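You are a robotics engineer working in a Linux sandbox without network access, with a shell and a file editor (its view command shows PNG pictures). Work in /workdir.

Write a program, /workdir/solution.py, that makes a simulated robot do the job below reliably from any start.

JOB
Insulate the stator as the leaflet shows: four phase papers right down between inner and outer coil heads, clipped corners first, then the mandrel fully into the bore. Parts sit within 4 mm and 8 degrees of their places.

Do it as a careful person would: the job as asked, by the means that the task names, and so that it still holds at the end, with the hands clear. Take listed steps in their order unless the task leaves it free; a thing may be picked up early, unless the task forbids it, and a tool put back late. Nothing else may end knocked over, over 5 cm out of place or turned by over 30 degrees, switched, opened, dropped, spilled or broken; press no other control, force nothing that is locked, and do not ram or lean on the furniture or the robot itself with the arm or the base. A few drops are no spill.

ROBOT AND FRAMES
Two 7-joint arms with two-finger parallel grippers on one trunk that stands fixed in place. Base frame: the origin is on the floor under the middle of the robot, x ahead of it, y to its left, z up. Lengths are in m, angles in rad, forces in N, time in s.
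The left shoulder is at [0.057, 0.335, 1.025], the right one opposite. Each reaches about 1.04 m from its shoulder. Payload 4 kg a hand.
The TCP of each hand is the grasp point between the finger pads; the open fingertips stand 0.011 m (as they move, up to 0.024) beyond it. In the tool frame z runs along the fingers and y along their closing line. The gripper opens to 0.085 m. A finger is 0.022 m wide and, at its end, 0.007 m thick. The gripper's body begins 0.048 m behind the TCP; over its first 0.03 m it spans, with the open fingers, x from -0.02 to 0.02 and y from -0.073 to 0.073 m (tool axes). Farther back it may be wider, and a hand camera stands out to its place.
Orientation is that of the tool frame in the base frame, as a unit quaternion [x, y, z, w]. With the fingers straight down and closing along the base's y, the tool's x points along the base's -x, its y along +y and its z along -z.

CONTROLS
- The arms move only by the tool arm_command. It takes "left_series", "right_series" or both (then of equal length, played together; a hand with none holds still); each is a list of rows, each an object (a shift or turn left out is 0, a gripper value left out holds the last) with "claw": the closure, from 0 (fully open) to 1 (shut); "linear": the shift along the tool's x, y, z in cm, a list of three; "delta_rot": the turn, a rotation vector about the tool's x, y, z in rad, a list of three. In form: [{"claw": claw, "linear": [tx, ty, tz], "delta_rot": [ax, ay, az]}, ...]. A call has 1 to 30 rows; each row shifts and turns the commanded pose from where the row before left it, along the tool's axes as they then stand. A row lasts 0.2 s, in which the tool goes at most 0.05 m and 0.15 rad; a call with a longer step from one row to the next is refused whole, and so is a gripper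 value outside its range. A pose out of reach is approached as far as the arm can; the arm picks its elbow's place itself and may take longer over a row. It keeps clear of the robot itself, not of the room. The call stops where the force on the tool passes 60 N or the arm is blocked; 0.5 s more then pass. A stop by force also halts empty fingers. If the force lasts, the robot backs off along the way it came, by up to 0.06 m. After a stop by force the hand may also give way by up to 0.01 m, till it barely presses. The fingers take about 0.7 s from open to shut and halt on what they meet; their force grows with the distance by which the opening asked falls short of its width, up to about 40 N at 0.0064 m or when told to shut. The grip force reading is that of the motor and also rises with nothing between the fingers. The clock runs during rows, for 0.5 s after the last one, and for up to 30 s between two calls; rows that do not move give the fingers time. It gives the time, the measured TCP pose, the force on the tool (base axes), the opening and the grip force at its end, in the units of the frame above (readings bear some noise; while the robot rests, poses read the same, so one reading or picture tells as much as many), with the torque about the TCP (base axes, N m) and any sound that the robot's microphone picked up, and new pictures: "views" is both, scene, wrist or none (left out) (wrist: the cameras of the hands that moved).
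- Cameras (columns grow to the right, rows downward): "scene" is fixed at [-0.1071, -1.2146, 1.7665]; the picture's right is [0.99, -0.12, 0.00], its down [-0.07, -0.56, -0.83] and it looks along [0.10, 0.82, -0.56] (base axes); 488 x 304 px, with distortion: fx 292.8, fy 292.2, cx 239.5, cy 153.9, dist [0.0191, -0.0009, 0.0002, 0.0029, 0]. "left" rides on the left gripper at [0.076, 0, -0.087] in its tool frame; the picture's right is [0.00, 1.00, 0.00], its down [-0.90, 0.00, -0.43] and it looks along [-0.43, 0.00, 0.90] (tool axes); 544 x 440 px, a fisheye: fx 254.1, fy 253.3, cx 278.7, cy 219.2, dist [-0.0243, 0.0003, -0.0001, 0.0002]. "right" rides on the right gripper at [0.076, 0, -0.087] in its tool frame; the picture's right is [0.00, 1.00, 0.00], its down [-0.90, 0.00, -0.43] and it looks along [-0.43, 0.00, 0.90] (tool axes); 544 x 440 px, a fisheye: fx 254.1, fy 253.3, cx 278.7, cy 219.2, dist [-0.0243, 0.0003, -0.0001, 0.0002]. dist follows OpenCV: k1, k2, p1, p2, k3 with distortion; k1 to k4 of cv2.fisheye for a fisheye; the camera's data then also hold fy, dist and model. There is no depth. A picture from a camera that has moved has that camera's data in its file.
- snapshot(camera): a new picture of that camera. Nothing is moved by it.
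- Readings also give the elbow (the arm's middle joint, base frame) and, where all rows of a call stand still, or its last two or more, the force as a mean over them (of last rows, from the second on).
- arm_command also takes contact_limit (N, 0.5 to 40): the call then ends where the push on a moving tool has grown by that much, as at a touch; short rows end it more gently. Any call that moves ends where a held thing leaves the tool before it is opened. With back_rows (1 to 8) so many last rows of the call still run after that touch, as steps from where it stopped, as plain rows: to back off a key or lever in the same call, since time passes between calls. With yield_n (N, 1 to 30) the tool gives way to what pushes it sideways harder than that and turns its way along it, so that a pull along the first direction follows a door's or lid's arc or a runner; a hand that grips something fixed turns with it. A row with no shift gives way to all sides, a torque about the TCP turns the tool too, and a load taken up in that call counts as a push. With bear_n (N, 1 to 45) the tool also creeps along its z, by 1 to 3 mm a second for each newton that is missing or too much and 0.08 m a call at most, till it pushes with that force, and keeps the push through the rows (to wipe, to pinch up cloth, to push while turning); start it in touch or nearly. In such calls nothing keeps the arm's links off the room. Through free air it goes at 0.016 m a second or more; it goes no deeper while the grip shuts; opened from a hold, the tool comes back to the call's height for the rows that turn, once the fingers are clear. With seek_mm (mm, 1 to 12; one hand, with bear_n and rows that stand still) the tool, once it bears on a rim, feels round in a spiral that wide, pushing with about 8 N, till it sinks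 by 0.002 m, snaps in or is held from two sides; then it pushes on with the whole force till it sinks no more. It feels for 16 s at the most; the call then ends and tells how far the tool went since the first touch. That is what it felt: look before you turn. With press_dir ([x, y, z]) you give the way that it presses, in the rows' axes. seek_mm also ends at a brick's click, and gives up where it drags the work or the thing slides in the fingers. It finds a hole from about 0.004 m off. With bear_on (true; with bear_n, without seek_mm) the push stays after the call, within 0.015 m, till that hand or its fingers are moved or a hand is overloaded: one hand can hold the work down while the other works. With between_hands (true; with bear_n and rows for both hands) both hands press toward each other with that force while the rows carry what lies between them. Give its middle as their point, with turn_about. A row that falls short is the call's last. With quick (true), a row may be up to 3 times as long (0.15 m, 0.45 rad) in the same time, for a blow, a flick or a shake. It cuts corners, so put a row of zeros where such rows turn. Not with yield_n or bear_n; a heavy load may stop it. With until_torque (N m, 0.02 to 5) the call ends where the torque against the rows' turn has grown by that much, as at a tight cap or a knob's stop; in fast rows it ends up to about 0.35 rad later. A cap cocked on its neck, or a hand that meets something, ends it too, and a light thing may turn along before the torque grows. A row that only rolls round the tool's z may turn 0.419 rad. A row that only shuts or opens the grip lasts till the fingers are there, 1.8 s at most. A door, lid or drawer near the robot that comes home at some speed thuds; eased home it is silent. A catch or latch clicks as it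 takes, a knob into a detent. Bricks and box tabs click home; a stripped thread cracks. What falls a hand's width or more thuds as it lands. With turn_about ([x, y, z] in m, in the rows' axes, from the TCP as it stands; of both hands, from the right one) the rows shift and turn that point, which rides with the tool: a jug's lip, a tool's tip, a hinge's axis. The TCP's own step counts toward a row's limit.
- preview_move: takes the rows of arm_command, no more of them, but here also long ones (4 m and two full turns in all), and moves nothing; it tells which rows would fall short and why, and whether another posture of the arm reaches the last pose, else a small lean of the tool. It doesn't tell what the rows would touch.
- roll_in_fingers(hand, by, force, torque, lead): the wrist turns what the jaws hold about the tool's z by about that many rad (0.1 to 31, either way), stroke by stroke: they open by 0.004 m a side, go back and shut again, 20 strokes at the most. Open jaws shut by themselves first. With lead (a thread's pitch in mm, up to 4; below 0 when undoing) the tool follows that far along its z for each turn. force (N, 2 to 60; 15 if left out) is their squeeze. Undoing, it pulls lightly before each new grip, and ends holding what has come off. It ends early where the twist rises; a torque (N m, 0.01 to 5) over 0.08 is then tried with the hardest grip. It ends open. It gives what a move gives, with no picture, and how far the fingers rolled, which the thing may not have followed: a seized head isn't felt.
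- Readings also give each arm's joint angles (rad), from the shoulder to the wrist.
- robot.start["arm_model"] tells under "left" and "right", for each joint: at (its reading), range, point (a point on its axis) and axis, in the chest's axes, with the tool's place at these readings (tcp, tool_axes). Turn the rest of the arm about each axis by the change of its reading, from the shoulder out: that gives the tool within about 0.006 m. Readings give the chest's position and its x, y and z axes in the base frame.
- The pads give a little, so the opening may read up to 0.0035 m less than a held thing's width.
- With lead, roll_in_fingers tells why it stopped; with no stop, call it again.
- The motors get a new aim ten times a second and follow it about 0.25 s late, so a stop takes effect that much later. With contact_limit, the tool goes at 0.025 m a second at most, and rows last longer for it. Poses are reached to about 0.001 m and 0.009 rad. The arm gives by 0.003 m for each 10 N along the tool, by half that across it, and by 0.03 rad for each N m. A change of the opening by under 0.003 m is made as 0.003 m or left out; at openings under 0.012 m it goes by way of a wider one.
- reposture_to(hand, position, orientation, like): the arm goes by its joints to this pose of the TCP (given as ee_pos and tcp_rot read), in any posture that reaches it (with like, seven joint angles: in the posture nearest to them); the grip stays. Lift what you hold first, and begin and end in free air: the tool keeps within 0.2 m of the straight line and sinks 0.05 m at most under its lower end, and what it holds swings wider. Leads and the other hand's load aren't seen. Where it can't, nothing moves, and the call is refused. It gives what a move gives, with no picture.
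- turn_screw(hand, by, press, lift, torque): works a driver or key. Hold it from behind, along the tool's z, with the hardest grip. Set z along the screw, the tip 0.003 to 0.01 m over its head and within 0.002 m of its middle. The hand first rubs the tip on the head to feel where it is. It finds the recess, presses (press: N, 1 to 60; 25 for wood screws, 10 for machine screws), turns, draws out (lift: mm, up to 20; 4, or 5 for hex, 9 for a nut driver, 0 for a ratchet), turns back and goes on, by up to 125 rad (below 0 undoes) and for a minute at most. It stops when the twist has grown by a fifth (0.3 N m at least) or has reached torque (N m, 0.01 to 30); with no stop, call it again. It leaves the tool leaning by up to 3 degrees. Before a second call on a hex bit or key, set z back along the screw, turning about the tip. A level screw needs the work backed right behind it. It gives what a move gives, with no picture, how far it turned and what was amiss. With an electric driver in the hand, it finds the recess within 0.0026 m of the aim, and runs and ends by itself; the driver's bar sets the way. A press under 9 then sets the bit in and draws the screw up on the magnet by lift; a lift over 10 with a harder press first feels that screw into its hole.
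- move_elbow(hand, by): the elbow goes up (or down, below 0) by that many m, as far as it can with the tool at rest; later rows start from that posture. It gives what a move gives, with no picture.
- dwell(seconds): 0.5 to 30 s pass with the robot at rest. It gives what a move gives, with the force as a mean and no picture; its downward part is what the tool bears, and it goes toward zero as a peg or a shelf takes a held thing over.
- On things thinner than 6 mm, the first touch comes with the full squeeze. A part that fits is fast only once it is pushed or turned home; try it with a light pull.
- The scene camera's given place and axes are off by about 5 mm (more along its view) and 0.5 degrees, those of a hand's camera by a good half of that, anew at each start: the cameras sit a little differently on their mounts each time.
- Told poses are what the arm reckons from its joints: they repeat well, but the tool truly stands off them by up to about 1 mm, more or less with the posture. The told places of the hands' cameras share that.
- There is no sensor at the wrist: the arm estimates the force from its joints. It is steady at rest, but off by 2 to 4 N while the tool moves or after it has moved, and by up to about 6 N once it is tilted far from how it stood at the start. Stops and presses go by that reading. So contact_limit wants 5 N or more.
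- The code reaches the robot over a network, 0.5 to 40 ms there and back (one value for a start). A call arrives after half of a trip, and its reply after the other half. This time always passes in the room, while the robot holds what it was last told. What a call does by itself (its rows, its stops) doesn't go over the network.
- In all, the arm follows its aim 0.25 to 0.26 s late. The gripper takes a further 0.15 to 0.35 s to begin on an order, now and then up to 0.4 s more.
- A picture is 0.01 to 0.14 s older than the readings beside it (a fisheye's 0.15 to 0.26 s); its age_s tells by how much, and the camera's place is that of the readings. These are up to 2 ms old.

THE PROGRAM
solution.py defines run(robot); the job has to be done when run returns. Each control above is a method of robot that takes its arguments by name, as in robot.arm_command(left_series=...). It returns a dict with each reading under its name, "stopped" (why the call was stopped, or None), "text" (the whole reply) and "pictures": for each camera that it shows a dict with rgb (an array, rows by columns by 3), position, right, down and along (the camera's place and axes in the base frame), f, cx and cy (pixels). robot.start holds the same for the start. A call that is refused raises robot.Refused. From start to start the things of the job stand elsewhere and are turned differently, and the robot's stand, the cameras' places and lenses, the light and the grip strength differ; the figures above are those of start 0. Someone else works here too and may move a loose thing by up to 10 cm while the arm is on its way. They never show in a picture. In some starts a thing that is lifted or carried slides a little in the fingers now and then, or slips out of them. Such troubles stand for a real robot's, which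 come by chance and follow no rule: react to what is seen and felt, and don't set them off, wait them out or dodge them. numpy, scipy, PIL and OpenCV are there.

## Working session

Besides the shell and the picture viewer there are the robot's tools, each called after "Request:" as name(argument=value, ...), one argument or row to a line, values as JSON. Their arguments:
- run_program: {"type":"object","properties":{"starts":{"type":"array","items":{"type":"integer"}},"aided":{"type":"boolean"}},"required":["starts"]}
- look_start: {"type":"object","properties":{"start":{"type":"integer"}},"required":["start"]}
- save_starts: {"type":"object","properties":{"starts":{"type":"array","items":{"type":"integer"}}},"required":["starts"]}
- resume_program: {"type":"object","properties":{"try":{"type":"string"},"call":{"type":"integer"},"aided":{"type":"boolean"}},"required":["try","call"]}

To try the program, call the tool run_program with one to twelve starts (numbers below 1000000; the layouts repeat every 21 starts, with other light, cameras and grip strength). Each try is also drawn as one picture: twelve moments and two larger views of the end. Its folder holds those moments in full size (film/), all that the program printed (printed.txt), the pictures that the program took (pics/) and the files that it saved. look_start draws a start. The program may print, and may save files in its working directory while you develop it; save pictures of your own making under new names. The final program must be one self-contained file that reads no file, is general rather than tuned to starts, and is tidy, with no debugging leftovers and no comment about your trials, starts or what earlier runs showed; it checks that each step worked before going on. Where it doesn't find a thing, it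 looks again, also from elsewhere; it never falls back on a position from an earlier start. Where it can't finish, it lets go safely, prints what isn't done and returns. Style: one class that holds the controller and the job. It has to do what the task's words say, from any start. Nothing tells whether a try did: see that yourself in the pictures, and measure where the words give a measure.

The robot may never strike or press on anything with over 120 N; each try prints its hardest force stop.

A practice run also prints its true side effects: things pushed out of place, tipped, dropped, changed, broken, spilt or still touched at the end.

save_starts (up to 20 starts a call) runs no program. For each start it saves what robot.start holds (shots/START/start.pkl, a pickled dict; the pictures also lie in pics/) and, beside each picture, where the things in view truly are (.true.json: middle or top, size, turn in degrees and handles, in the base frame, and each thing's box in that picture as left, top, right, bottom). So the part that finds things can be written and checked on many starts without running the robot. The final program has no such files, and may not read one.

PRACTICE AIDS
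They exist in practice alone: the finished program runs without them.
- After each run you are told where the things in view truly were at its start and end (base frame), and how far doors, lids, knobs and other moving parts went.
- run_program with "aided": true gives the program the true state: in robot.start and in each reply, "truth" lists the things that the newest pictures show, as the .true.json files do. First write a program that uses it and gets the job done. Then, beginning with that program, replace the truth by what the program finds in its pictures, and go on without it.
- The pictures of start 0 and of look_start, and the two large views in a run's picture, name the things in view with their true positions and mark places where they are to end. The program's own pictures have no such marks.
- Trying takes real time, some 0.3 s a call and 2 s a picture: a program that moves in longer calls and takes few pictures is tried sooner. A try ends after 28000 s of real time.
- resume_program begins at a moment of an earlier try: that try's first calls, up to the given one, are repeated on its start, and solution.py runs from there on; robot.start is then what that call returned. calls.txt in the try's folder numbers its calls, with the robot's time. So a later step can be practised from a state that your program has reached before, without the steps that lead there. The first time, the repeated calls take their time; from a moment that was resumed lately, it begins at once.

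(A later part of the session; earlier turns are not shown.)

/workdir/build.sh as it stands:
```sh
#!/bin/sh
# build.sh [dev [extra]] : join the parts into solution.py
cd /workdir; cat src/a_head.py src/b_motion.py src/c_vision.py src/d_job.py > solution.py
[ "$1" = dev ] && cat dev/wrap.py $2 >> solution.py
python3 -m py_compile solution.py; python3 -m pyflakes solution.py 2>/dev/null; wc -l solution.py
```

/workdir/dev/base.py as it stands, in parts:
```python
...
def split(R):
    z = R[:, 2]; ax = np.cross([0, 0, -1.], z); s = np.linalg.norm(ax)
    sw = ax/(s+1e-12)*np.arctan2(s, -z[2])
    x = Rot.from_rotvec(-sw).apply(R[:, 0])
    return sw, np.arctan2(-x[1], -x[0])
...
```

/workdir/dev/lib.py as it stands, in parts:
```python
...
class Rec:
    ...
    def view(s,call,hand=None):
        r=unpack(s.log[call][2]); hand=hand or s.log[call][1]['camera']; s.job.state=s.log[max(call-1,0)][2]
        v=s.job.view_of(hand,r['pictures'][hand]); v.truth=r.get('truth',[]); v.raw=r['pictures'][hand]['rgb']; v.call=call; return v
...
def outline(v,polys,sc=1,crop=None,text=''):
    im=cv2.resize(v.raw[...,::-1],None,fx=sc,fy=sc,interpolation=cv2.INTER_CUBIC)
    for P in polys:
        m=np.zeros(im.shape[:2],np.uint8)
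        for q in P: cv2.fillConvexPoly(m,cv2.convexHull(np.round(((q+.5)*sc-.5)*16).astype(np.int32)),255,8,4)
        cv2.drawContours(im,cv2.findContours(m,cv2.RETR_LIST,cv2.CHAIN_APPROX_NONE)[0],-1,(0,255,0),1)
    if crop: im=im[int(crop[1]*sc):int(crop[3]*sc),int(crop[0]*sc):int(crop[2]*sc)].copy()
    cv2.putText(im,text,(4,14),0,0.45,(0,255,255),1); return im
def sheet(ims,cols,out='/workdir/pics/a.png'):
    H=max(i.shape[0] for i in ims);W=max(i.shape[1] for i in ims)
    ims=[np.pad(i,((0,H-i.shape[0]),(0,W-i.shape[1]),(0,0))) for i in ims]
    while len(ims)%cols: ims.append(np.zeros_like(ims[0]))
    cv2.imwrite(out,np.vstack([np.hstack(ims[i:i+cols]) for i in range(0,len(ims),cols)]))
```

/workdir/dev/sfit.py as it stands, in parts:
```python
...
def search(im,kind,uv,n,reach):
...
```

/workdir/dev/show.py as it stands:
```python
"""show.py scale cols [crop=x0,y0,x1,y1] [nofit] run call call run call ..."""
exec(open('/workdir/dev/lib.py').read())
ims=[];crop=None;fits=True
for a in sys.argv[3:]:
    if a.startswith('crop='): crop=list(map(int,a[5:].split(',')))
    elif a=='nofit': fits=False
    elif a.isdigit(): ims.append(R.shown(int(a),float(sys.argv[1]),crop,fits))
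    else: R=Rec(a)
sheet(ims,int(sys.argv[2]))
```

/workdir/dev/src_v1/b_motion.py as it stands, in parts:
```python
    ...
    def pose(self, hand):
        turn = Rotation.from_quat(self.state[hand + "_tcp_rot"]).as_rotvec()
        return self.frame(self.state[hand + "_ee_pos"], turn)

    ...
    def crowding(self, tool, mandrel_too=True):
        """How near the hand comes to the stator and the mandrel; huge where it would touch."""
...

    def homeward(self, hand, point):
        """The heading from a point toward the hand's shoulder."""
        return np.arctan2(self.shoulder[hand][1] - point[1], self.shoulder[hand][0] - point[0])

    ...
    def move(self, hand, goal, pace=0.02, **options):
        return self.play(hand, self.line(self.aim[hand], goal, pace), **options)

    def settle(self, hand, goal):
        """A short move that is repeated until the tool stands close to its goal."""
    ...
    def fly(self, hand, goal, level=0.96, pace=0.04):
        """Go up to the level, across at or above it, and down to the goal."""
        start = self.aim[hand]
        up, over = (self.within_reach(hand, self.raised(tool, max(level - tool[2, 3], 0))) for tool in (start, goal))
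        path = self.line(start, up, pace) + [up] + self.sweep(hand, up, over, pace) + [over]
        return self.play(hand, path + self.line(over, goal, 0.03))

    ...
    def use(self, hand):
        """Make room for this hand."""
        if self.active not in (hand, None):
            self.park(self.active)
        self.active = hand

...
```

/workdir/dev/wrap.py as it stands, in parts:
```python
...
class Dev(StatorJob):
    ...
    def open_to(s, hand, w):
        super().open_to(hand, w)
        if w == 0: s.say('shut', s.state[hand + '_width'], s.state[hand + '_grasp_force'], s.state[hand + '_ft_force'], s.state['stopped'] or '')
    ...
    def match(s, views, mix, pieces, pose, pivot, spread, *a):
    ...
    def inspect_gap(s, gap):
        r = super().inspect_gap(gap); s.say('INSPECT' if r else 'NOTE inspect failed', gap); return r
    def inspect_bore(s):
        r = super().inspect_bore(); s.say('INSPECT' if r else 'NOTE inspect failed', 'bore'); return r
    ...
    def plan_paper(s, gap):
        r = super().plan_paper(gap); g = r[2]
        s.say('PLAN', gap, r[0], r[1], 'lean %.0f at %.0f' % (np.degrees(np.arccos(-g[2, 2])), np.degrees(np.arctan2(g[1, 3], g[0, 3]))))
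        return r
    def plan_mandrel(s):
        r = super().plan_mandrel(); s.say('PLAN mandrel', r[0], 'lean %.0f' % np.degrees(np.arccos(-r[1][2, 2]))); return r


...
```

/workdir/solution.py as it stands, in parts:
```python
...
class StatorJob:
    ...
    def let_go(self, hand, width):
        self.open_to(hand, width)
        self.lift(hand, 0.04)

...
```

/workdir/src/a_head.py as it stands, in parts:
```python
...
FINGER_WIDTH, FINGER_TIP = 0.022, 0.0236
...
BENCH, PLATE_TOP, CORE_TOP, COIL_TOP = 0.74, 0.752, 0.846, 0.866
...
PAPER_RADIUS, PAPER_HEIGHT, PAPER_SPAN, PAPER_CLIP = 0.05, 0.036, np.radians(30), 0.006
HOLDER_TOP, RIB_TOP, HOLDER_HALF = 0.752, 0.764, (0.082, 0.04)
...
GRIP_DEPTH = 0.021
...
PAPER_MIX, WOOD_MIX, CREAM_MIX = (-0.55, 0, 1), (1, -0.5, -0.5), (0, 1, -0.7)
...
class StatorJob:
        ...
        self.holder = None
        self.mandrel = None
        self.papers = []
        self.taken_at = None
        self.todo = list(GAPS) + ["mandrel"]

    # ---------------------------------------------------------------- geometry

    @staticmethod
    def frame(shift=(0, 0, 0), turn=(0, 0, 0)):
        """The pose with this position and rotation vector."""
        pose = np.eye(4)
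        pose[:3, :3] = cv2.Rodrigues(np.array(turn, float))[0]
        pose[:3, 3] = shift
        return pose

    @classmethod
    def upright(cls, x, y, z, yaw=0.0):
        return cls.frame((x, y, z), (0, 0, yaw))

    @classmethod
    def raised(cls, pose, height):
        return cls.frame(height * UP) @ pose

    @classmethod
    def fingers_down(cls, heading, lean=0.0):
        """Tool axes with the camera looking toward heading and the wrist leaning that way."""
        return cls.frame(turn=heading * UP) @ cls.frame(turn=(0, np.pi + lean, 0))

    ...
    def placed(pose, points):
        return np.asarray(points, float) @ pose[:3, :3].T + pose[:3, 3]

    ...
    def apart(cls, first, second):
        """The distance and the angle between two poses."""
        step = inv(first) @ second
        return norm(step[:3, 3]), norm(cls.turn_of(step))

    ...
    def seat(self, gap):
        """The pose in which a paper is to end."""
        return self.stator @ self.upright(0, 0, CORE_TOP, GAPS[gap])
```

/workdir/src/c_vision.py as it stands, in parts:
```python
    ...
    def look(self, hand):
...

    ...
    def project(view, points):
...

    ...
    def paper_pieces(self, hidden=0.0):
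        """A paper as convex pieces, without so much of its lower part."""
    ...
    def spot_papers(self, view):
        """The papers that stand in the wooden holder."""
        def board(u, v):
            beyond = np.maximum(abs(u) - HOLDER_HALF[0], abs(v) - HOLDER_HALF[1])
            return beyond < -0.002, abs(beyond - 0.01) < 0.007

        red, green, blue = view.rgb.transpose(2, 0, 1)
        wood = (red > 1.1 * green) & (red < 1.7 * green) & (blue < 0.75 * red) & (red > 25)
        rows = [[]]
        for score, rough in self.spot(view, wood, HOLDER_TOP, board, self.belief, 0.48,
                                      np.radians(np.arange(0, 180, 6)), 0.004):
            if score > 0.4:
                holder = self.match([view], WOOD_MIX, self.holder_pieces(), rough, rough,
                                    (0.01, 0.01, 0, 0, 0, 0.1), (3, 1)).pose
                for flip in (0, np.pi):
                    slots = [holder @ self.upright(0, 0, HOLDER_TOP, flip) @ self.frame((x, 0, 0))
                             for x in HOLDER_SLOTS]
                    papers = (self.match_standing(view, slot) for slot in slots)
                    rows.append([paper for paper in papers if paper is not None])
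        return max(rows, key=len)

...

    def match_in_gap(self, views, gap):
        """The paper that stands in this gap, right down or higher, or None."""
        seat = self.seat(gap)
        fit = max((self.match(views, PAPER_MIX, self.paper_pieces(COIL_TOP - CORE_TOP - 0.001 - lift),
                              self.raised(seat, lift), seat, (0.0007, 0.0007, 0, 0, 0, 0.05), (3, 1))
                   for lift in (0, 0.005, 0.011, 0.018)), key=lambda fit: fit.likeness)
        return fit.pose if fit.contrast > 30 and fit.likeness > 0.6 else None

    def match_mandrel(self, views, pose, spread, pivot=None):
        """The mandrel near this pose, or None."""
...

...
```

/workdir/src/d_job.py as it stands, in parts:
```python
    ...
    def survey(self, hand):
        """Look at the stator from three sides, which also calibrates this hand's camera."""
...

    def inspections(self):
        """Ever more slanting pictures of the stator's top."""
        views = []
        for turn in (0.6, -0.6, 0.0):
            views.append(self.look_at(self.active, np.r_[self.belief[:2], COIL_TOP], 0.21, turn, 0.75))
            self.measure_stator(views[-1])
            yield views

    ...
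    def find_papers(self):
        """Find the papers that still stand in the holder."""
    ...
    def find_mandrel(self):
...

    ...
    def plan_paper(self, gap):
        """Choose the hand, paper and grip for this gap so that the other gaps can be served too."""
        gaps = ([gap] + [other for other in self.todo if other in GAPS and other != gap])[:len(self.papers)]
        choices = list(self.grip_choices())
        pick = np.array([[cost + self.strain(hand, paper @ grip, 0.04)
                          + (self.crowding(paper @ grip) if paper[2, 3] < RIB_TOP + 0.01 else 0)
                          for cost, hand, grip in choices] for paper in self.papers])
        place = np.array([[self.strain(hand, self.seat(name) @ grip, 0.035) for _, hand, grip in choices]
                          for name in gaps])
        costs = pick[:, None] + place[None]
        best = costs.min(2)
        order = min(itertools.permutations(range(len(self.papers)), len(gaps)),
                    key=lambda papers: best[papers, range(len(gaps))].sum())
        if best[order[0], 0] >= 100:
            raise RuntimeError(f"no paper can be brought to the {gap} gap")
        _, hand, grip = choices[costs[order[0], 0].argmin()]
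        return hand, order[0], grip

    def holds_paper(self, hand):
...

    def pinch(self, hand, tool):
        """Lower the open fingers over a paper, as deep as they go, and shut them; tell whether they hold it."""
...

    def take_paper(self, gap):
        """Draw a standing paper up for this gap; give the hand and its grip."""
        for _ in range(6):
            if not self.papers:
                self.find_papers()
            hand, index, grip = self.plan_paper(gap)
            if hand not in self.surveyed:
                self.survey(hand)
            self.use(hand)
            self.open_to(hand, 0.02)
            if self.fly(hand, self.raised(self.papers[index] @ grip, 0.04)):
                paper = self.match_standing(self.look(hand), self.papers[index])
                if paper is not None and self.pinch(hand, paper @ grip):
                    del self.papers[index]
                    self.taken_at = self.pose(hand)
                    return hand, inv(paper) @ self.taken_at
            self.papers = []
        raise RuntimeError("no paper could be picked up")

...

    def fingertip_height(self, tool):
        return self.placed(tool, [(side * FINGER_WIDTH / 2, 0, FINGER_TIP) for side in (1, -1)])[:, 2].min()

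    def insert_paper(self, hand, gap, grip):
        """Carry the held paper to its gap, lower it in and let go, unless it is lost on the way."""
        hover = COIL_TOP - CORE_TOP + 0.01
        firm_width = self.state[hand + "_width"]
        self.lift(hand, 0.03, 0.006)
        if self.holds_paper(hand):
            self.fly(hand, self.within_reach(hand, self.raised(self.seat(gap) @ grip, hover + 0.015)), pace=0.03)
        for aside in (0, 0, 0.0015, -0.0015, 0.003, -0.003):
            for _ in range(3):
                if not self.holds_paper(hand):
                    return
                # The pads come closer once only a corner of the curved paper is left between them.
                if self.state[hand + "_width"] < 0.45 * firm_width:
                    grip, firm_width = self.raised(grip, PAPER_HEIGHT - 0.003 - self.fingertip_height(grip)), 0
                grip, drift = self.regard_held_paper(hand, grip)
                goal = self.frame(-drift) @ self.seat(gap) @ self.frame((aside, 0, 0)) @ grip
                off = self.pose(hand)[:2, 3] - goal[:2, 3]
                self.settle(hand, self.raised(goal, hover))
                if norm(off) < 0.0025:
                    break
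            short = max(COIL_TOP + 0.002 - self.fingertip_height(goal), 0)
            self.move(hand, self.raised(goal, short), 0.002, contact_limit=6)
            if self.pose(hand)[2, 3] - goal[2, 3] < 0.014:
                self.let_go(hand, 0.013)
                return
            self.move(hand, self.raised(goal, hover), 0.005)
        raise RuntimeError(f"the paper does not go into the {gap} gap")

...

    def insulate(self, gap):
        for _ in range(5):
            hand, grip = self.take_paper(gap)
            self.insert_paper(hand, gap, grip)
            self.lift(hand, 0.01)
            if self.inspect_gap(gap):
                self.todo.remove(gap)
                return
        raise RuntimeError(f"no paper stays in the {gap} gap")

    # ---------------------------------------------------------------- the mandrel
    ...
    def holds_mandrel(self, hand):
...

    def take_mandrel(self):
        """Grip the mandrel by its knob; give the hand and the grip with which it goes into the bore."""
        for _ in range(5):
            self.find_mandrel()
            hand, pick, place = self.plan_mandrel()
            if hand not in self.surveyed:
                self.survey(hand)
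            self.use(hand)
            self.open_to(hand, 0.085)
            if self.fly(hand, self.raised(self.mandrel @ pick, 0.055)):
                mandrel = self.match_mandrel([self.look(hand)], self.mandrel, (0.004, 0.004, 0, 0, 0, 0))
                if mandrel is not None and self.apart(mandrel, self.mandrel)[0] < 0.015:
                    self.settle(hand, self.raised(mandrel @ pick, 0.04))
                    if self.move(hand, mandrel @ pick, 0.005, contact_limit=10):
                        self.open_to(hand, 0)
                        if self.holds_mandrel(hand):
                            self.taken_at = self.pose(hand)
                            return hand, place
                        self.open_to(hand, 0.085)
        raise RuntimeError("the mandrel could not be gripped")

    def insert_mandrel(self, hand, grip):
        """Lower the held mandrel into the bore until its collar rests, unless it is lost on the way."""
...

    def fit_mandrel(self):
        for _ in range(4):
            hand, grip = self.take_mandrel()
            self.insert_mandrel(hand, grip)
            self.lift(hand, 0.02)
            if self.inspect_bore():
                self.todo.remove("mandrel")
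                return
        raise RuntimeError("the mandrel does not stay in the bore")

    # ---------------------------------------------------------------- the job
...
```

```bash
cd /workdir && grep -v "spot\|match curved \[[0-9. -]* 0.77 " runs/019_start40/log.txt | sed -n 12,48p | cut -c1-215
```

```text
 14   37.0 play left 13  ok [0.588 0.229 0.954] err [-0.8  0.7 -0.5] 0.003 [0.0, -0.2, 0.2] 0.0852 [0.49 0.67 0.  ] [-0.2  0.5 -0.5  1.7  0.4  0.7 -0.3] 
 16   38.0 match holder [0.6955 0.2054 0.752 ] yaw 176.5 tilt 0.0 c 41 l 0.90 moved [-1.5  0.4  0. ] [0.  0.  2.5] TRUE-est [-0.5 -0.4  0. ] -4.0 0
 16   38.0 PLAN far left 3 lean 30 at 23
 18   45.3 play left 20  ok [0.757 0.221 0.833] err [-0.5  0.3 -0.9] 0.001 [-0.8, 0.8, 0.9] 0.0204 [ 0.68  1.2  -1.65] [-0.3  1.3 -1.   0.8  0.4  1.2  1.2] 
 23   50.3 play left 7 {'contact_limit': 7} ok [0.757 0.219 0.793] err [ 0.2 -0.4 -0.4] 0.002 [-0.9, -1.3, 1.4] 0.0204 [ 0.67  1.14 -1.69] [-0.3  1.3 -0.9  0.8  0.4  1.1  1.2] 
 24   51.6 shut 0.0028 18.2 [-0.1, -0.9, 1.2] 
 26   56.8 play left 14  ok [0.716 0.049 0.932] err [ 0.7 -0.2  0.3] 0.004 [-1.4, 0.8, 1.2] 0.0028 [ 0.66  1.1  -1.29] [-0.1  1.1 -0.9  0.9  0.4  1.1  0.9] 
 28   57.8 stator ok [0.6699 0.0298] 0.35 cam [-0.2  0.1  0.5 -0.1  1.   2.4] drift [ 0.   0.4 -0.2]
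 28   57.8 match curved [0.7178 0.0305 0.9063] yaw 0.4 tilt 3.2 c 124 l 0.98 moved [-0.6 -0.4  2.2] [-0.3 -3.2 -0.3] TRUE-est [0.2 0.5 3.7] 1.0 1
 31   63.0 play left 13 {'contact_limit': 6} ok [0.715 0.05  0.894] err [-0.1 -0.6  0. ] 0.004 [1.3, -0.5, 0.6] 0.0028 [ 0.64  0.99 -1.44] [-0.2  1.1 -1.   1.   0.4  0.9  0.9] 
 35   70.9 play left 19  ok [0.576 0.017 0.955] err [0.1 0.  0.2] 0.004 [0.1, -0.8, -0.5] 0.0128 [0.56 0.86 1.1 ] [ 0.6  0.6 -0.1  1.5  0.5  0.9 -1.2] 
 37   71.9 stator ok [0.67   0.0297] 0.36 cam [-0.2  0.   0.5 -0.4  0.8  2.4] drift [-0.1  0.2 -0.1]
 37   71.9 match curved [0.7161 0.0297 0.864 ] yaw 0.3 tilt 0.0 c 71 l 0.84 moved [-0.6 -0.2  0. ] [ 0.   0.  -0.1] TRUE-est [0.9 0.3 0. ] 0.0 0
 37   71.9 match curved [0.7142 0.0296 0.869 ] yaw 0.3 tilt 0.0 c 78 l 0.92 moved [-2.5 -0.3  0. ] [ 0.   0.  -0.1] TRUE-est [ 2.8  0.4 -5. ] 0.0 0
 37   71.9 match curved [0.7153 0.0296 0.875 ] yaw -0.1 tilt 0.0 c 31 l 0.42 moved [-1.4 -0.   0. ] [ 0.   0.  -0.5] TRUE-est [  1.7   0.4 -11. ] 0.0 0
 37   71.9 match curved [0.7153 0.0297 0.882 ] yaw 0.1 tilt 0.0 c 36 l 0.53 moved [-1.4 -0.1  0. ] [ 0.   0.  -0.3] TRUE-est [  1.7   0.3 -18. ] 0.0 0
 38   75.8 play left 16  ok [0.624 0.113 0.955] err [-0.1  0.7  0. ] 0.004 [-0.8, -1.1, 0.8] 0.0128 [ 0.56  0.86 -1.1 ] [-0.3  0.7 -0.9  1.4  0.3  0.8  0.5] 
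 40   76.9 stator ok [0.67   0.0297] 0.34 cam [-0.2  0.1  0.5 -0.1  0.9  2.5] drift [-0.  -0.1 -0. ]
 40   76.9 match curved [0.7161 0.0299 0.864 ] yaw 0.2 tilt 0.0 c 76 l 0.84 moved [-0.6  0.   0. ] [ 0.   0.  -0.1] TRUE-est [0.9 0.1 0. ] 0.0 0
 40   76.9 match curved [0.7147 0.0304 0.869 ] yaw 0.4 tilt 0.0 c 83 l 0.90 moved [-2.   0.3  0. ] [0.  0.  0.1] TRUE-est [ 2.3 -0.4 -5. ] 0.0 0
 40   76.9 match curved [0.7142 0.0305 0.875 ] yaw 0.9 tilt 0.0 c 50 l 0.59 moved [-2.5 -0.   0. ] [0.  0.  0.6] TRUE-est [  2.8  -0.5 -11. ] 0.0 0
 40   76.9 match curved [0.7151 0.0301 0.882 ] yaw 0.5 tilt 0.0 c 37 l 0.48 moved [-1.6 -0.1  0. ] [0.  0.  0.2] TRUE-est [  1.9  -0.1 -18. ] 0.0 0
 41   79.6 play left 10  ok [0.585 0.072 0.955] err [0.7 0.1 0.9] 0.003 [-0.4, -0.8, 0.0] 0.0128 [ 0.5   0.58 -0.  ] [ 0.1  0.5 -0.4  1.7  0.4  0.6 -0.3] 
 43   80.6 stator ok [0.67   0.0298] 0.35 cam [-0.3  0.   0.5 -0.3  1.   2.5] drift [-0.2 -0.  -0.1]
 43   80.6 match curved [0.7161 0.0299 0.864 ] yaw 0.2 tilt 0.0 c 76 l 0.84 moved [-0.6 -0.1  0. ] [ 0.   0.  -0.1] TRUE-est [0.9 0.1 0. ] 0.0 0
 43   80.6 match curved [0.7145 0.0304 0.869 ] yaw 0.4 tilt 0.0 c 84 l 0.91 moved [-2.2  0.3  0. ] [0.  0.  0.1] TRUE-est [ 2.5 -0.4 -5. ] 0.0 0
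 43   80.6 match curved [0.7138 0.0305 0.875 ] yaw 1.1 tilt 0.0 c 50 l 0.59 moved [-2.9 -0.1  0. ] [0.  0.  0.7] TRUE-est [  3.2  -0.5 -11. ] 0.0 0
 43   80.6 match curved [0.7148 0.0301 0.882 ] yaw 0.8 tilt 0.0 c 38 l 0.49 moved [-1.9 -0.2  0. ] [0.  0.  0.4] TRUE-est [  2.2  -0.1 -18. ] 0.0 0
 43   80.6 NOTE inspect failed far
 43   80.6 PLAN far left 0 lean 35 at 15
 45   85.7 play left 14  ok [0.715 0.043 0.932] err [-0.3 -0.2  0.2] 0.005 [1.1, -0.4, 0.8] 0.02 [ 0.66  1.15 -1.47] [-0.1  1.1 -1.   0.9  0.3  1.1  1. ] 
 47   86.8 match curved [0.7167 0.0289 0.869 ] yaw -0.0 tilt 0.0 c 127 l 0.94 moved [ 2.1 -1.5  0. ] [ 0.   0.  -0.5] TRUE-est [ 0.3  1.1 -5. ] 0.0 0
 50   90.8 play left 7 {'contact_limit': 7} ok [0.717 0.042 0.892] err [-1.  -0.   0.2] 0.008 [-0.7, 0.4, 1.0] 0.02 [ 0.66  1.1  -1.52] [-0.1  1.2 -1.   0.9  0.4  1.   1. ] 
 51   96.5 shut 0.0064 23.8 [-5.5, 0.9, 1.4] 
 54  104.1 play left 17  ok [0.59  0.227 0.954] err [0.  0.1 0.2] 0.003 [0.3, -0.3, 0.6] 0.02 [0.49 0.67 0.  ] [-0.1  0.5 -0.5  1.7  0.3  0.7 -0.3] 
 56  105.1 match holder [0.6952 0.2048 0.752 ] yaw 176.5 tilt 0.0 c 46 l 0.95 moved [-1.2  0.8  0. ] [0.  0.  2.5] TRUE-est [-0.2  0.2  0. ] -4.0 0
 59  108.8 match holder [0.6957 0.2043 0.752 ] yaw 176.5 tilt 0.0 c 45 l 0.94 moved [-1.8  1.2  0. ] [0.  0.  2.5] TRUE-est [-0.7  0.7  0. ] -4.0 0
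```

```bash
cd /workdir && cat > dev/t11.py <<'E'
import sys; sys.path.insert(0,'/workdir/dev')
from lib import *
ims=[]
for name,calls in (('019_start40',(37,40)),('019_start43',None)):
    r=Rec(name); j=r.job; L=open(r.dir+'/log.txt').read().splitlines()
    if not calls:
        n=[int(l.split()[0]) for l in L if 'inspect failed' in l][0]; calls=(n-6,n-3)
    for c in calls:
        v=r.view(c); ctr=j.project(v,np.r_[j.belief[:2],0.86]).astype(int)
        P=j.project(v,j.placed(j.seat('far'),j.paper_pieces(0.019)))
        ims.append(outline(v,[P],4,(ctr[0]-95,max(ctr[1]-90,0),ctr[0]+95,ctr[1]+70),str(c)))
sheet(ims,2)
E
python3 dev/t11.py
```

```text
(no output)
```

View /workdir/pics/a.png

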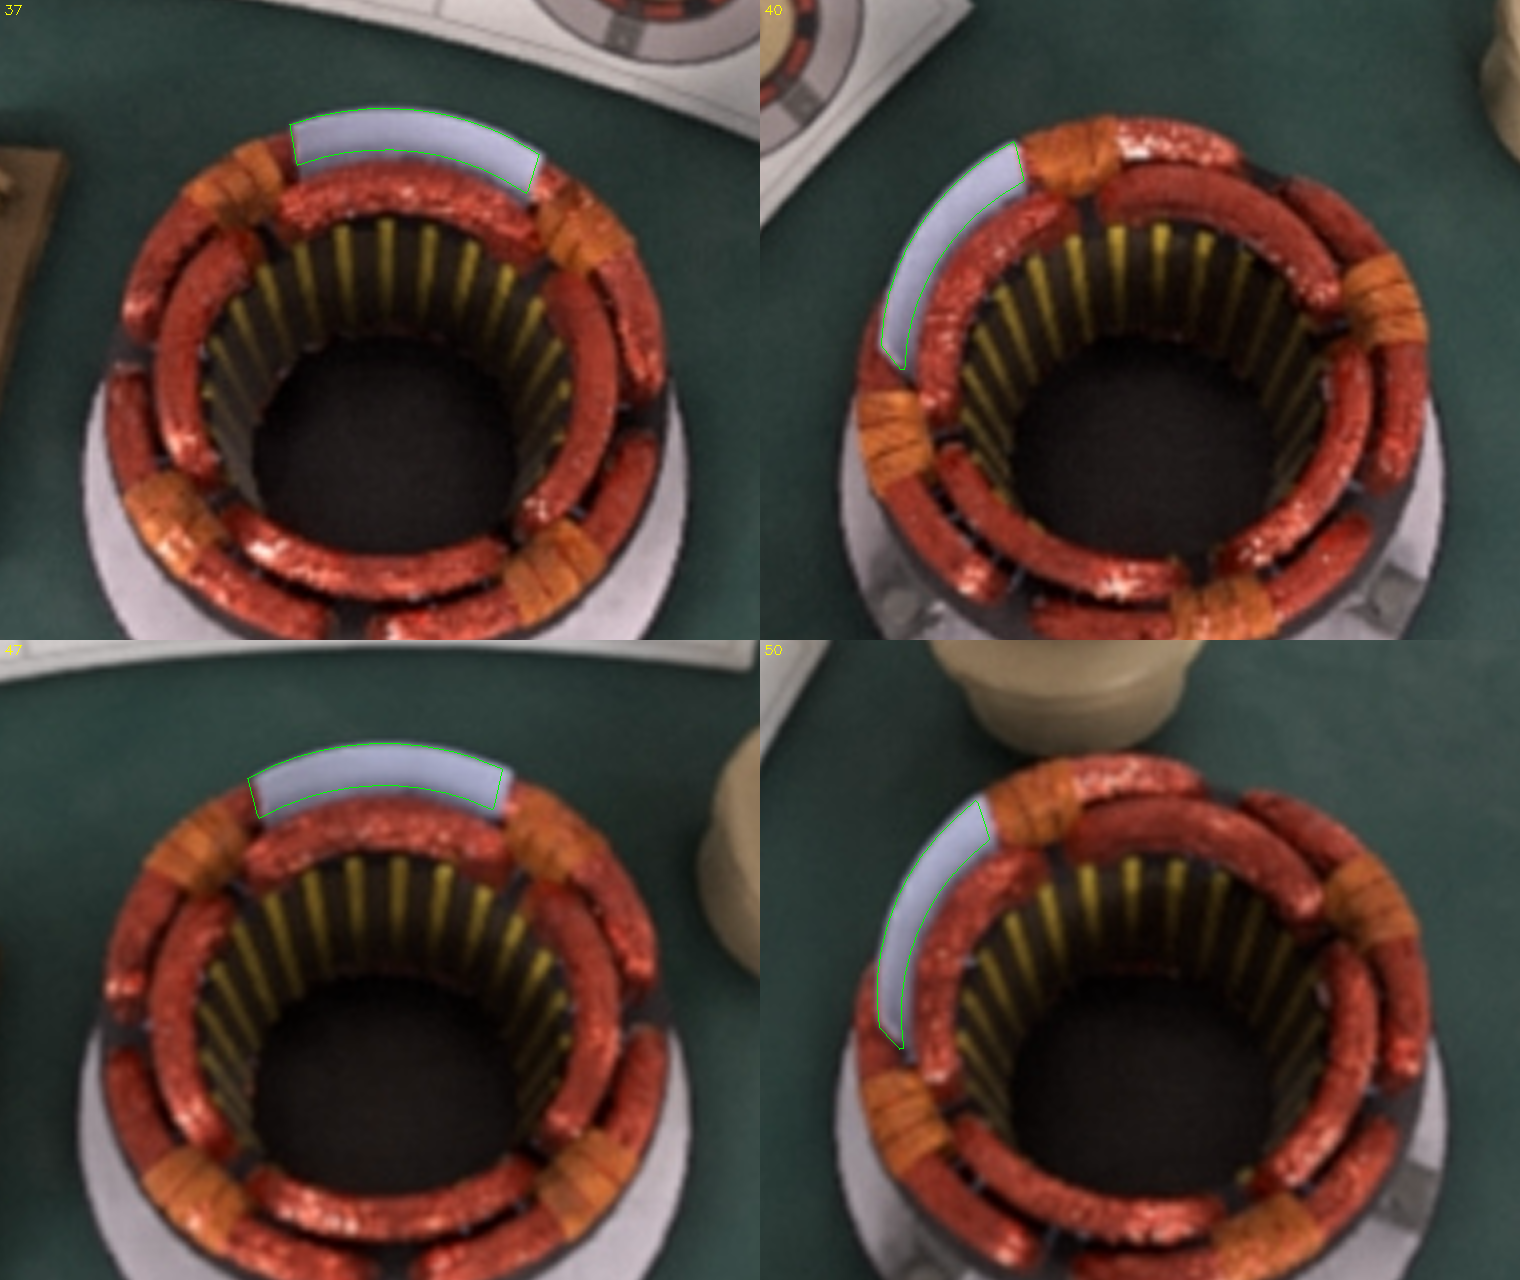

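```bash
cd /workdir && cat > dev/ed.py <<'E'
A,B,C,D=('/workdir/src/%s.py'%n for n in ('a_head','b_motion','c_vision','d_job')); W='/workdir/dev/wrap.py'
def sub(path, old, new):
    s=open(path).read(); assert s.count(old)==1,(path,old,s.count(old)); open(path,'w').write(s.replace(old,new))
def method(path, name, new):
    """replace one method (up to the next def / section line) by new text"""
    import re
    s=open(path).read(); i=s.index('    def %s('%name)
    m=re.search(r'\n(    def |    @|    # -----|\n\ndef )',s[i:]); k=i+m.start()+1 if m else len(s)
    if m and m.group(1).startswith('\n'): new=new.rstrip('\n')+'\n'
    elif new: new=new.rstrip('\n')+'\n\n'
    open(path,'w').write(s[:i]+new+s[k:])
E
python3 - <<'E'
import sys; sys.path.insert(0,'dev')
from ed import *
method(C,'match_standing','''    @staticmethod
    def surround(paper):
        """The height of what flanks a standing paper: nothing, the holder's ribs or the coil heads."""
        return BENCH if paper[2, 3] < BENCH + 0.005 else RIB_TOP if paper[2, 3] < RIB_TOP + 0.005 else COIL_TOP

    def match_standing(self, view, pose):
        """The paper that stands near this pose, or None."""
        middle = self.frame((PAPER_RADIUS, 0, 0))
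        fit = self.match([view], PAPER_MIX, self.paper_pieces(self.surround(pose) - pose[2, 3]), pose, pose @ middle,
                         (0.002, 0.002, 0, 0, 0, 0.03), (3, 2, 1))
        near = self.apart(pose @ middle, fit.pose @ middle)[0] < 0.008
        return fit.pose if near and fit.contrast > 20 and fit.likeness > 0.7 else None
''')
method(C,'match_in_gap','''    def match_in_gap(self, views, gap):
        """The paper that stands in this gap, right down or higher, or None."""
        seat = self.seat(gap)
        fit = max((self.match(views, PAPER_MIX, self.paper_pieces(0.0145 - lift), self.raised(seat, lift), seat,
                              (0.0005, 0.0007, 0, 0, 0, 0.05), (3, 1))
                   for lift in (0, 0.008, 0.016)), key=lambda fit: fit.likeness)
        return fit.pose if fit.contrast > 30 and fit.likeness > 0.6 else None
''')
method(D,'pinch','''    def pinch(self, hand, paper, grip):
        """Lower the open fingers over a paper, as deep as they go, and shut them; tell whether they hold it."""
        tool = self.clear_of(self.surround(paper), paper @ grip)
        if self.settle(hand, self.raised(paper @ grip, GRIP_DEPTH + 0.003)):
            if not self.move(hand, tool, 0.004, contact_limit=7):
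                self.lift(hand, 0.002)
            if self.fingertip_height(self.pose(hand)) < paper[2, 3] + PAPER_HEIGHT - 0.007:
                self.open_to(hand, 0)
                if self.holds_paper(hand):
                    self.taken_at = self.pose(hand)
                    return True
        self.let_go(hand, 0.02)
        return False
''')
method(D,'take_paper','''    def take_paper(self, gap):
        """Pinch a standing paper for this gap; give the hand and its grip, or None."""
        if not self.papers:
            self.find_papers()
        hand, index, grip = self.plan_paper(gap)
        expected = self.papers.pop(index)
        self.prepare(hand, 0.02)
        if self.fly(hand, self.raised(expected @ grip, 0.04)):
            paper = self.match_standing(self.look(hand), expected)
            if paper is not None and self.pinch(hand, paper, grip):
                return hand, inv(paper) @ self.taken_at
        return None
''')
method(D,'fingertip_height','')
sub(B,'''    def homeward(''','''    def fingertip_height(self, tool):
        return self.placed(tool, [(side * FINGER_WIDTH / 2, 0, FINGER_TIP) for side in (1, -1)])[:, 2].min()

    def clear_of(self, height, tool):
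        """The pose, raised as far as the shut fingertips need to stay above this height."""
        return self.raised(tool, max(height + 0.002 - self.fingertip_height(tool), 0))

    def homeward(''')
sub(D,'''            short = max(COIL_TOP + 0.002 - self.fingertip_height(goal), 0)
            self.move(hand, self.raised(goal, short), 0.002, contact_limit=6)
''','''            self.move(hand, self.clear_of(COIL_TOP, goal), 0.002, contact_limit=6)
''')
sub(D,'''(self.crowding(paper @ grip) if paper[2, 3] < RIB_TOP + 0.01 else 0)''','''(self.crowding(paper @ grip) if self.surround(paper) < COIL_TOP else 0)''')
sub(D,'''    def inspections(''','''    def prepare(self, hand, width):
        """Make a hand ready to grip: its camera calibrated, the other hand away, its fingers open."""
        if hand not in self.surveyed:
            self.survey(hand)
        self.use(hand)
        self.open_to(hand, width)

    def inspections(''')
method(D,'insulate','''    def insulate(self, gap):
        for _ in range(7):
            taken = self.take_paper(gap)
            if taken:
                self.insert_paper(*taken, gap)
            if self.inspect_gap(gap):
                self.todo.remove(gap)
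                return
        raise RuntimeError(f"no paper could be put into the {gap} gap")
''')
sub(D,'def insert_paper(self, hand, gap, grip)','def insert_paper(self, hand, grip, gap)')
method(D,'take_mandrel','''    def take_mandrel(self):
        """Grip the mandrel by its knob; give the hand and the grip with which it goes into the bore, or None."""
        self.find_mandrel()
        hand, pick, place = self.plan_mandrel()
        self.prepare(hand, 0.085)
        if self.fly(hand, self.raised(self.mandrel @ pick, 0.055)):
            mandrel = self.match_mandrel([self.look(hand)], self.mandrel, (0.004, 0.004, 0, 0, 0, 0))
            if mandrel is not None and self.apart(mandrel, self.mandrel)[0] < 0.015:
                self.settle(hand, self.raised(mandrel @ pick, 0.04))
                if self.move(hand, mandrel @ pick, 0.005, contact_limit=10):
                    self.open_to(hand, 0)
                    if self.holds_mandrel(hand):
                        self.taken_at = self.pose(hand)
                        return hand, place
                self.let_go(hand, 0.085)
        return None
''')
method(D,'fit_mandrel','''    def fit_mandrel(self):
        for _ in range(6):
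            taken = self.take_mandrel()
            if taken:
                self.insert_mandrel(*taken)
                if self.inspect_bore():
                    self.todo.remove("mandrel")
                    return
        raise RuntimeError("the mandrel could not be put into the bore")
''')
E
./build.sh dev
```

```text
1051 solution.py
```

Request:
run_program(
  starts=[40,41,43],
  aided=true,
)

```text
start 40: the program ran to its end; ended at 264 s after 157 calls; force stops 0; side effects: none; picture: runs/020_start40/film.png
truly, at the start (base frame, m): curved phase paper middle [0.637, 0.209, 0.77], turned -4.0 degrees; curved phase paper middle [0.677, 0.207, 0.77], turned -4.0 degrees; curved phase paper middle [0.717, 0.204, 0.77], turned -4.0 degrees; curved phase paper middle [0.756, 0.201, 0.77], turned -4.0 degrees; short stepped mandrel middle [0.598, -0.183, 0.793], turned -110.0 degrees
truly, at the end (base frame, m): curved phase paper middle [0.671, -0.017, 0.864], turned -90.0 degrees; curved phase paper middle [0.67, 0.077, 0.864], turned 90.0 degrees; curved phase paper middle [0.623, 0.032, 0.864], turned 179.0 degrees; curved phase paper middle [0.718, 0.029, 0.864], turned -1.0 degrees; short stepped mandrel middle [0.67, 0.03, 0.869], turned -142.0 degrees; ball bearing middle [0.56, -0.44, 0.744], turned -90.0 degrees; ball bearing middle [0.56, -0.51, 0.744], turned -90.0 degrees; preload washer middle [0.56, -0.59, 0.759], turned -90.0 degrees; cream terminal board middle [0.61, 0.48, 0.751], turned -10.0 degrees; washer rest middle [0.56, -0.59, 0.749], turned -90.0 degrees
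truly, parts that move: brown spares mailer right inner wall turns from 90 (shut) to 0 (open) degrees: 0 at the start, 0 to 0 on the way, 0 at the end; brown spares mailer right wall top turns from 90 (shut) to 0 (open) degrees: 0 at the start, 0 to 0 on the way, 0 at the end
Stopped: the mandrel was not found. Not done: mandrel.
ERR [1.4, 0.7, 2.4, 0.5] 0.6 todo ['mandrel'] time 263.5 calls 158

start 41: the program ran to its end; ended at 260 s after 148 calls; force stops 0; side effects: none; picture: runs/020_start41/film.png
truly, at the start (base frame, m): curved phase paper middle [0.605, 0.149, 0.77], turned 25.0 degrees; curved phase paper middle [0.641, 0.166, 0.77], turned 25.0 degrees; curved phase paper middle [0.677, 0.183, 0.77], turned 25.0 degrees; curved phase paper middle [0.713, 0.2, 0.77], turned 25.0 degrees; short stepped mandrel middle [0.635, -0.258, 0.793], turned 177.0 degrees; phase paper holder middle [0.658, 0.174, 0.752], turned 25.0 degrees; cream terminal board middle [0.66, 0.43, 0.751], turned -10.0 degrees
truly, at the end (base frame, m): curved phase paper middle [0.719, -0.067, 0.864], turned -91.0 degrees; curved phase paper middle [0.673, -0.021, 0.864], turned -179.0 degrees; curved phase paper middle [0.722, 0.027, 0.864], turned 89.0 degrees; curved phase paper middle [0.767, -0.021, 0.864], turned 1.0 degrees; short stepped mandrel middle [0.719, -0.021, 0.869], turned -113.0 degrees; ball bearing middle [0.61, -0.49, 0.744], turned -90.0 degrees
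truly, parts that move: brown spares mailer right inner wall turns from 90 (shut) to 0 (open) degrees: 0 at the start, 0 to 0 on the way, 0 at the end; brown spares mailer right wall top turns from 90 (shut) to 0 (open) degrees: 0 at the start, 0 to 0 on the way, 0 at the end; brown spares mailer right outer wall turns from 90 (shut) to 0 (open) degrees: -0 at the start, -0 to -0 on the way, -0 at the end; brown spares mailer right back ear turns from 90 (shut) to 0 (open) degrees: 0 at the start, 0 to 0 on the way, 0 at the end; brown spares mailer right front ear turns from 90 (shut) to 0 (open) degrees: -0 at the start, -0 to -0 on the way, -0 at the end; brown spares mailer right lid wing turns from 90 (shut) to 0 (open) degrees: 0 at the start, 0 to 0 on the way, 0 at the end
Stopped: the mandrel was not found. Not done: mandrel.
ERR [2.3, 1.3, 2.2, 3.1] 2.0 todo ['mandrel'] time 259.9 calls 149

start 43: the program ran to its end; ended at 280 s after 155 calls; force stops 0; side effects: none; picture: runs/020_start43/film.png
truly, at the start (base frame, m): curved phase paper middle [0.606, 0.071, 0.77], turned -9.0 degrees; curved phase paper middle [0.646, 0.065, 0.77], turned -9.0 degrees; curved phase paper middle [0.686, 0.059, 0.77], turned -9.0 degrees; curved phase paper middle [0.725, 0.053, 0.77], turned -9.0 degrees; short stepped mandrel middle [0.746, -0.27, 0.793], turned -70.0 degrees; cream terminal board middle [0.61, 0.33, 0.751], turned -10.0 degrees; phase paper holder middle [0.664, 0.062, 0.752], turned -9.0 degrees; brown spares mailer right inner wall middle [0.6, 0.448, 0.741], turned to 0.0 degrees (shut 90.0, open 0.0); brown spares mailer right wall top middle [0.6, 0.48, 0.741], turned to 0.0 degrees (shut 90.0, open 0.0); brown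 spares mailer right front ear middle [0.516, 0.52, 0.741], turned to -0.0 degrees (shut 90.0, open 0.0); brown spares mailer right outer wall middle [0.6, 0.512, 0.741], turned to -0.0 degrees (shut 90.0, open 0.0)
truly, at the end (base frame, m): curved phase paper middle [0.623, -0.122, 0.864], turned 180.0 degrees; curved phase paper middle [0.671, -0.167, 0.864], turned -90.0 degrees; curved phase paper middle [0.67, -0.073, 0.864], turned 90.0 degrees; curved phase paper middle [0.717, -0.122, 0.864], turned 0.0 degrees; short stepped mandrel middle [0.67, -0.119, 0.869], turned -60.0 degrees; brown spares mailer right front ear middle [0.516, 0.52, 0.741], turned to -0.0 degrees (shut 90.0, open 0.0); brown spares mailer right inner wall middle [0.6, 0.448, 0.741], turned to 0.0 degrees (shut 90.0, open 0.0); ball bearing middle [0.56, -0.59, 0.744], turned -90.0 degrees; brown spares mailer right wall top middle [0.6, 0.48, 0.741], turned to 0.0 degrees (shut 90.0, open 0.0); brown spares mailer front wall middle [0.515, 0.63, 0.741], turned to 0.0 degrees (shut 90.0, open 0.0); brown spares mailer right outer wall middle [0.6, 0.512, 0.741], turned to -0.0 degrees (shut 90.0, open 0.0)
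truly, parts that move: brown spares mailer right inner wall turns from 90 (shut) to 0 (open) degrees: 0 at the start, 0 to 0 on the way, 0 at the end; brown spares mailer right wall top turns from 90 (shut) to 0 (open) degrees: 0 at the start, 0 to 0 on the way, 0 at the end; brown spares mailer right front ear turns from 90 (shut) to 0 (open) degrees: -0 at the start, -0 to -0 on the way, -0 at the end; brown spares mailer right outer wall turns from 90 (shut) to 0 (open) degrees: -0 at the start, -0 to -0 on the way, -0 at the end; brown spares mailer front wall turns from 90 (shut) to 0 (open) degrees: 0 at the start, 0 to 0 on the way, 0 at the end
Stopped: the mandrel was not found. Not done: mandrel.
ERR [1.6, 0.7, 1.5, 0.9] 1.6 todo ['mandrel'] time 280.2 calls 156
```

```bash
cd /workdir && for n in 40 41 43; do grep -A40 "PLAN mandrel" runs/020_start$n/log.txt | grep "match mandrel\|stator\|contact" | head -10 | cut -c1-200; done; c=$(grep "inspect failed bore" runs/020_start40/log.txt | awk '{print $1}'); python3 dev/show.py 2 3 crop=140,0,420,260 020_start40 $((c-6)) $((c-3)) $c
```

```text
103  181.1 match mandrel [ 0.5984 -0.1838  0.7935] yaw 0.0 tilt 0.0 c 38 l 0.88 moved [ 0.9 -1.4  0. ] [0. 0. 0.] TRUE-est [-0.4  0.8 -0.5] -110.0 0
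105  184.6 play left 8 {'contact_limit': 10} ok [ 0.598 -0.184  0.831] err [-0.4 -0.4 -0.7] 0.006 [-1.0, -0.8, 0.7] 0.0848 [0.65 0.81 0.1 ] [ 0.6  1.  -0.3  1.   0.4  0.8 -0.3] 
111  195.1 stator ok [0.6702 0.0298] 0.16 cam [-0.5 -0.3  0.8 -1.3  0.6  5.8] drift [-0.2 -0.1 -0.3]
111  195.1 match mandrel [0.6706 0.0264 0.8777] yaw 0.0 tilt 0.0 c 7 l 0.31 moved [ 0.5 -3.4  8.2] [0. 0. 0.] TRUE-est [ -20.6 -157.4  -83.7] -152.0 0
114  200.0 stator ok [0.6702 0.0298] 0.15 cam [-0.5 -0.3  0.8 -1.3  0.6  5.8] drift [ 0.  -0.1 -0.2]
114  200.0 match mandrel [0.6714 0.0302 0.8799] yaw 0.0 tilt 0.0 c 5 l 0.22 moved [ 1.2  0.4 10.4] [0. 0. 0.] TRUE-est [ -21.4 -161.2  -85.9] -152.0 0
117  203.8 stator ok [0.6702 0.0298] 0.15 cam [-0.6 -0.3  0.8 -1.4  0.7  5.8] drift [ 0.  -0.  -0.1]
117  203.8 match mandrel [0.6711 0.0294 0.8793] yaw 0.0 tilt 0.0 c 4 l 0.20 moved [ 1.  -0.4  9.8] [0. 0. 0.] TRUE-est [ -21.1 -160.4  -85.3] -152.0 0
120  207.6 match mandrel [ 0.6487 -0.1306  0.7935] yaw 0.0 tilt 0.0 c 47 l 0.82 moved [2.5 1.6 0. ] [0. 0. 0.] TRUE-est [ 1.3 -0.4  0.5] -152.0 0
124  213.5 match mandrel [ 0.6499 -0.1317  0.7935] yaw 0.0 tilt 0.0 c 44 l 0.83 moved [ 1.2 -1.1  0. ] [0. 0. 0.] TRUE-est [0.1 0.7 0.5] -152.0 0
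111  197.5 stator ok [ 0.7187 -0.0184] -0.07 cam [-1.3  1.7  2.4 -2.9 -5.1 -0.1] drift [-0.1  0.2 -0.2]
111  197.5 stator ok [ 0.7188 -0.0186] -0.07 cam [-1.6  1.   2.2 -2.2 -5.3  0.7] drift [0.6 0.7 0.1]
111  197.5 stator ok [ 0.7188 -0.0189] -0.1 cam [-1.2  0.3  2.3 -2.2 -5.2  1.3] drift [ 0.7  1.1 -0.2]
115  205.2 match mandrel [ 0.6356 -0.2577  0.7935] yaw 0.0 tilt 0.0 c 41 l 0.82 moved [ 2.7 -1.7  0. ] [0. 0. 0.] TRUE-est [-0.6 -0.3 -0.5] 177.0 0
117  208.8 play right 8 {'contact_limit': 10} ok [ 0.636 -0.258  0.831] err [ 0.4 -0.4  0.2] 0.004 [1.2, -0.1, -1.1] 0.085 [ 0.52  0.68 -1.33] [ 0.2  0.7 -0.1  1.6  0.5  0.7 -1.4] 
122  218.1 match mandrel [ 0.7168 -0.0192  0.9426] yaw -0.0 tilt 0.6 c 38 l 0.84 moved [-2.4 -1.2  2.5] [ 0.1 -0.6  0. ] TRUE-est [ 1.2 -0.8  2.4] -113.0 0
124  223.6 play right 20 {'contact_limit': 14} ok [ 0.721 -0.019  0.904] err [-0.4 -0.6  3.4] 0.002 [1.3, -1.8, -0.3] 0.0421 [0.65 0.9  0.11] [ 0.2  0.9 -0.5  1.   0.5  1.  -0.2] 
129  230.9 stator ok [ 0.7189 -0.0189] -0.11 cam [-1.2  0.2  2.4 -2.1 -5.   1.4] drift [ 0.1  0.3 -0.1]
129  230.9 match mandrel [ 0.719  -0.0182  0.8626] yaw 0.0 tilt 0.0 c 57 l 0.90 moved [ 0.1  0.7 -6.9] [0. 0. 0.] TRUE-est [ 0.  -2.8  6.4] -113.0 0
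132  235.9 stator ok [ 0.7189 -0.019 ] -0.12 cam [-1.2  0.4  2.4 -2.3 -5.   1.6] drift [-0.9  0.4 -0.1]
120  227.3 match mandrel [ 0.7475 -0.2703  0.7935] yaw 0.0 tilt 0.0 c 35 l 0.85 moved [ 1.3 -0.8  0. ] [0. 0. 0.] TRUE-est [-1.5  0.3 -0.5] -70.0 0
124  232.3 play right 8 {'contact_limit': 10} ok [ 0.748 -0.27   0.831] err [-0.6  0.2 -0.3] 0.004 [-1.3, -0.3, 0.2] 0.0848 [0.65 0.99 0.1 ] [-0.2  1.1 -0.7  1.   0.7  1.1 -0.3] 
129  240.7 match mandrel [ 0.6702 -0.1219  0.9439] yaw 0.1 tilt 0.9 c 38 l 0.91 moved [-0.3  0.6  2.2] [-0.3 -0.7 -0. ] TRUE-est [-0.2  0.9  2.1] -60.0 0
131  246.2 play right 20 {'contact_limit': 14} ok [ 0.67  -0.12   0.903] err [0.5 0.9 4. ] 0.004 [-1.9, 0.2, 3.2] 0.0416 [0.62 1.01 0.02] [ 0.   0.9 -0.7  1.1  0.6  1.1 -0.3] 
136  253.0 stator ok [ 0.6703 -0.1205] 0.12 cam [-1.4 -3.   2.3 -7.5  1.  -3.8] drift [ 0.2  0.1 -0.4]
136  253.0 match mandrel [ 0.6711 -0.1188  0.863 ] yaw 0.0 tilt 0.0 c 45 l 0.89 moved [ 0.9  1.8 -6.5] [0. 0. 0.] TRUE-est [-1.1 -0.2  6. ] -60.0 0
139  257.9 stator ok [ 0.6703 -0.1205] 0.11 cam [-1.4 -3.   2.3 -7.7  1.  -3.6] drift [-0.2 -0.  -0.1]
139  257.9 match mandrel [ 0.6711 -0.1195  0.8637] yaw 0.0 tilt 0.0 c 43 l 0.82 moved [ 0.8  1.  -5.8] [0. 0. 0.] TRUE-est [-1.1  0.5  5.3] -60.0 0
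142  261.7 stator ok [ 0.6703 -0.1205] 0.11 cam [-1.4 -3.   2.3 -7.8  0.9 -3.5] drift [-0.3  0.1 -0.3]
142  261.7 match mandrel [ 0.6713 -0.1194  0.8635] yaw 0.0 tilt 0.0 c 45 l 0.83 moved [ 1.   1.1 -6. ] [0. 0. 0.] TRUE-est [-1.3  0.4  5.5] -60.0 0bash: 117
144: arithmetic syntax error in expression (error token is "144")
```

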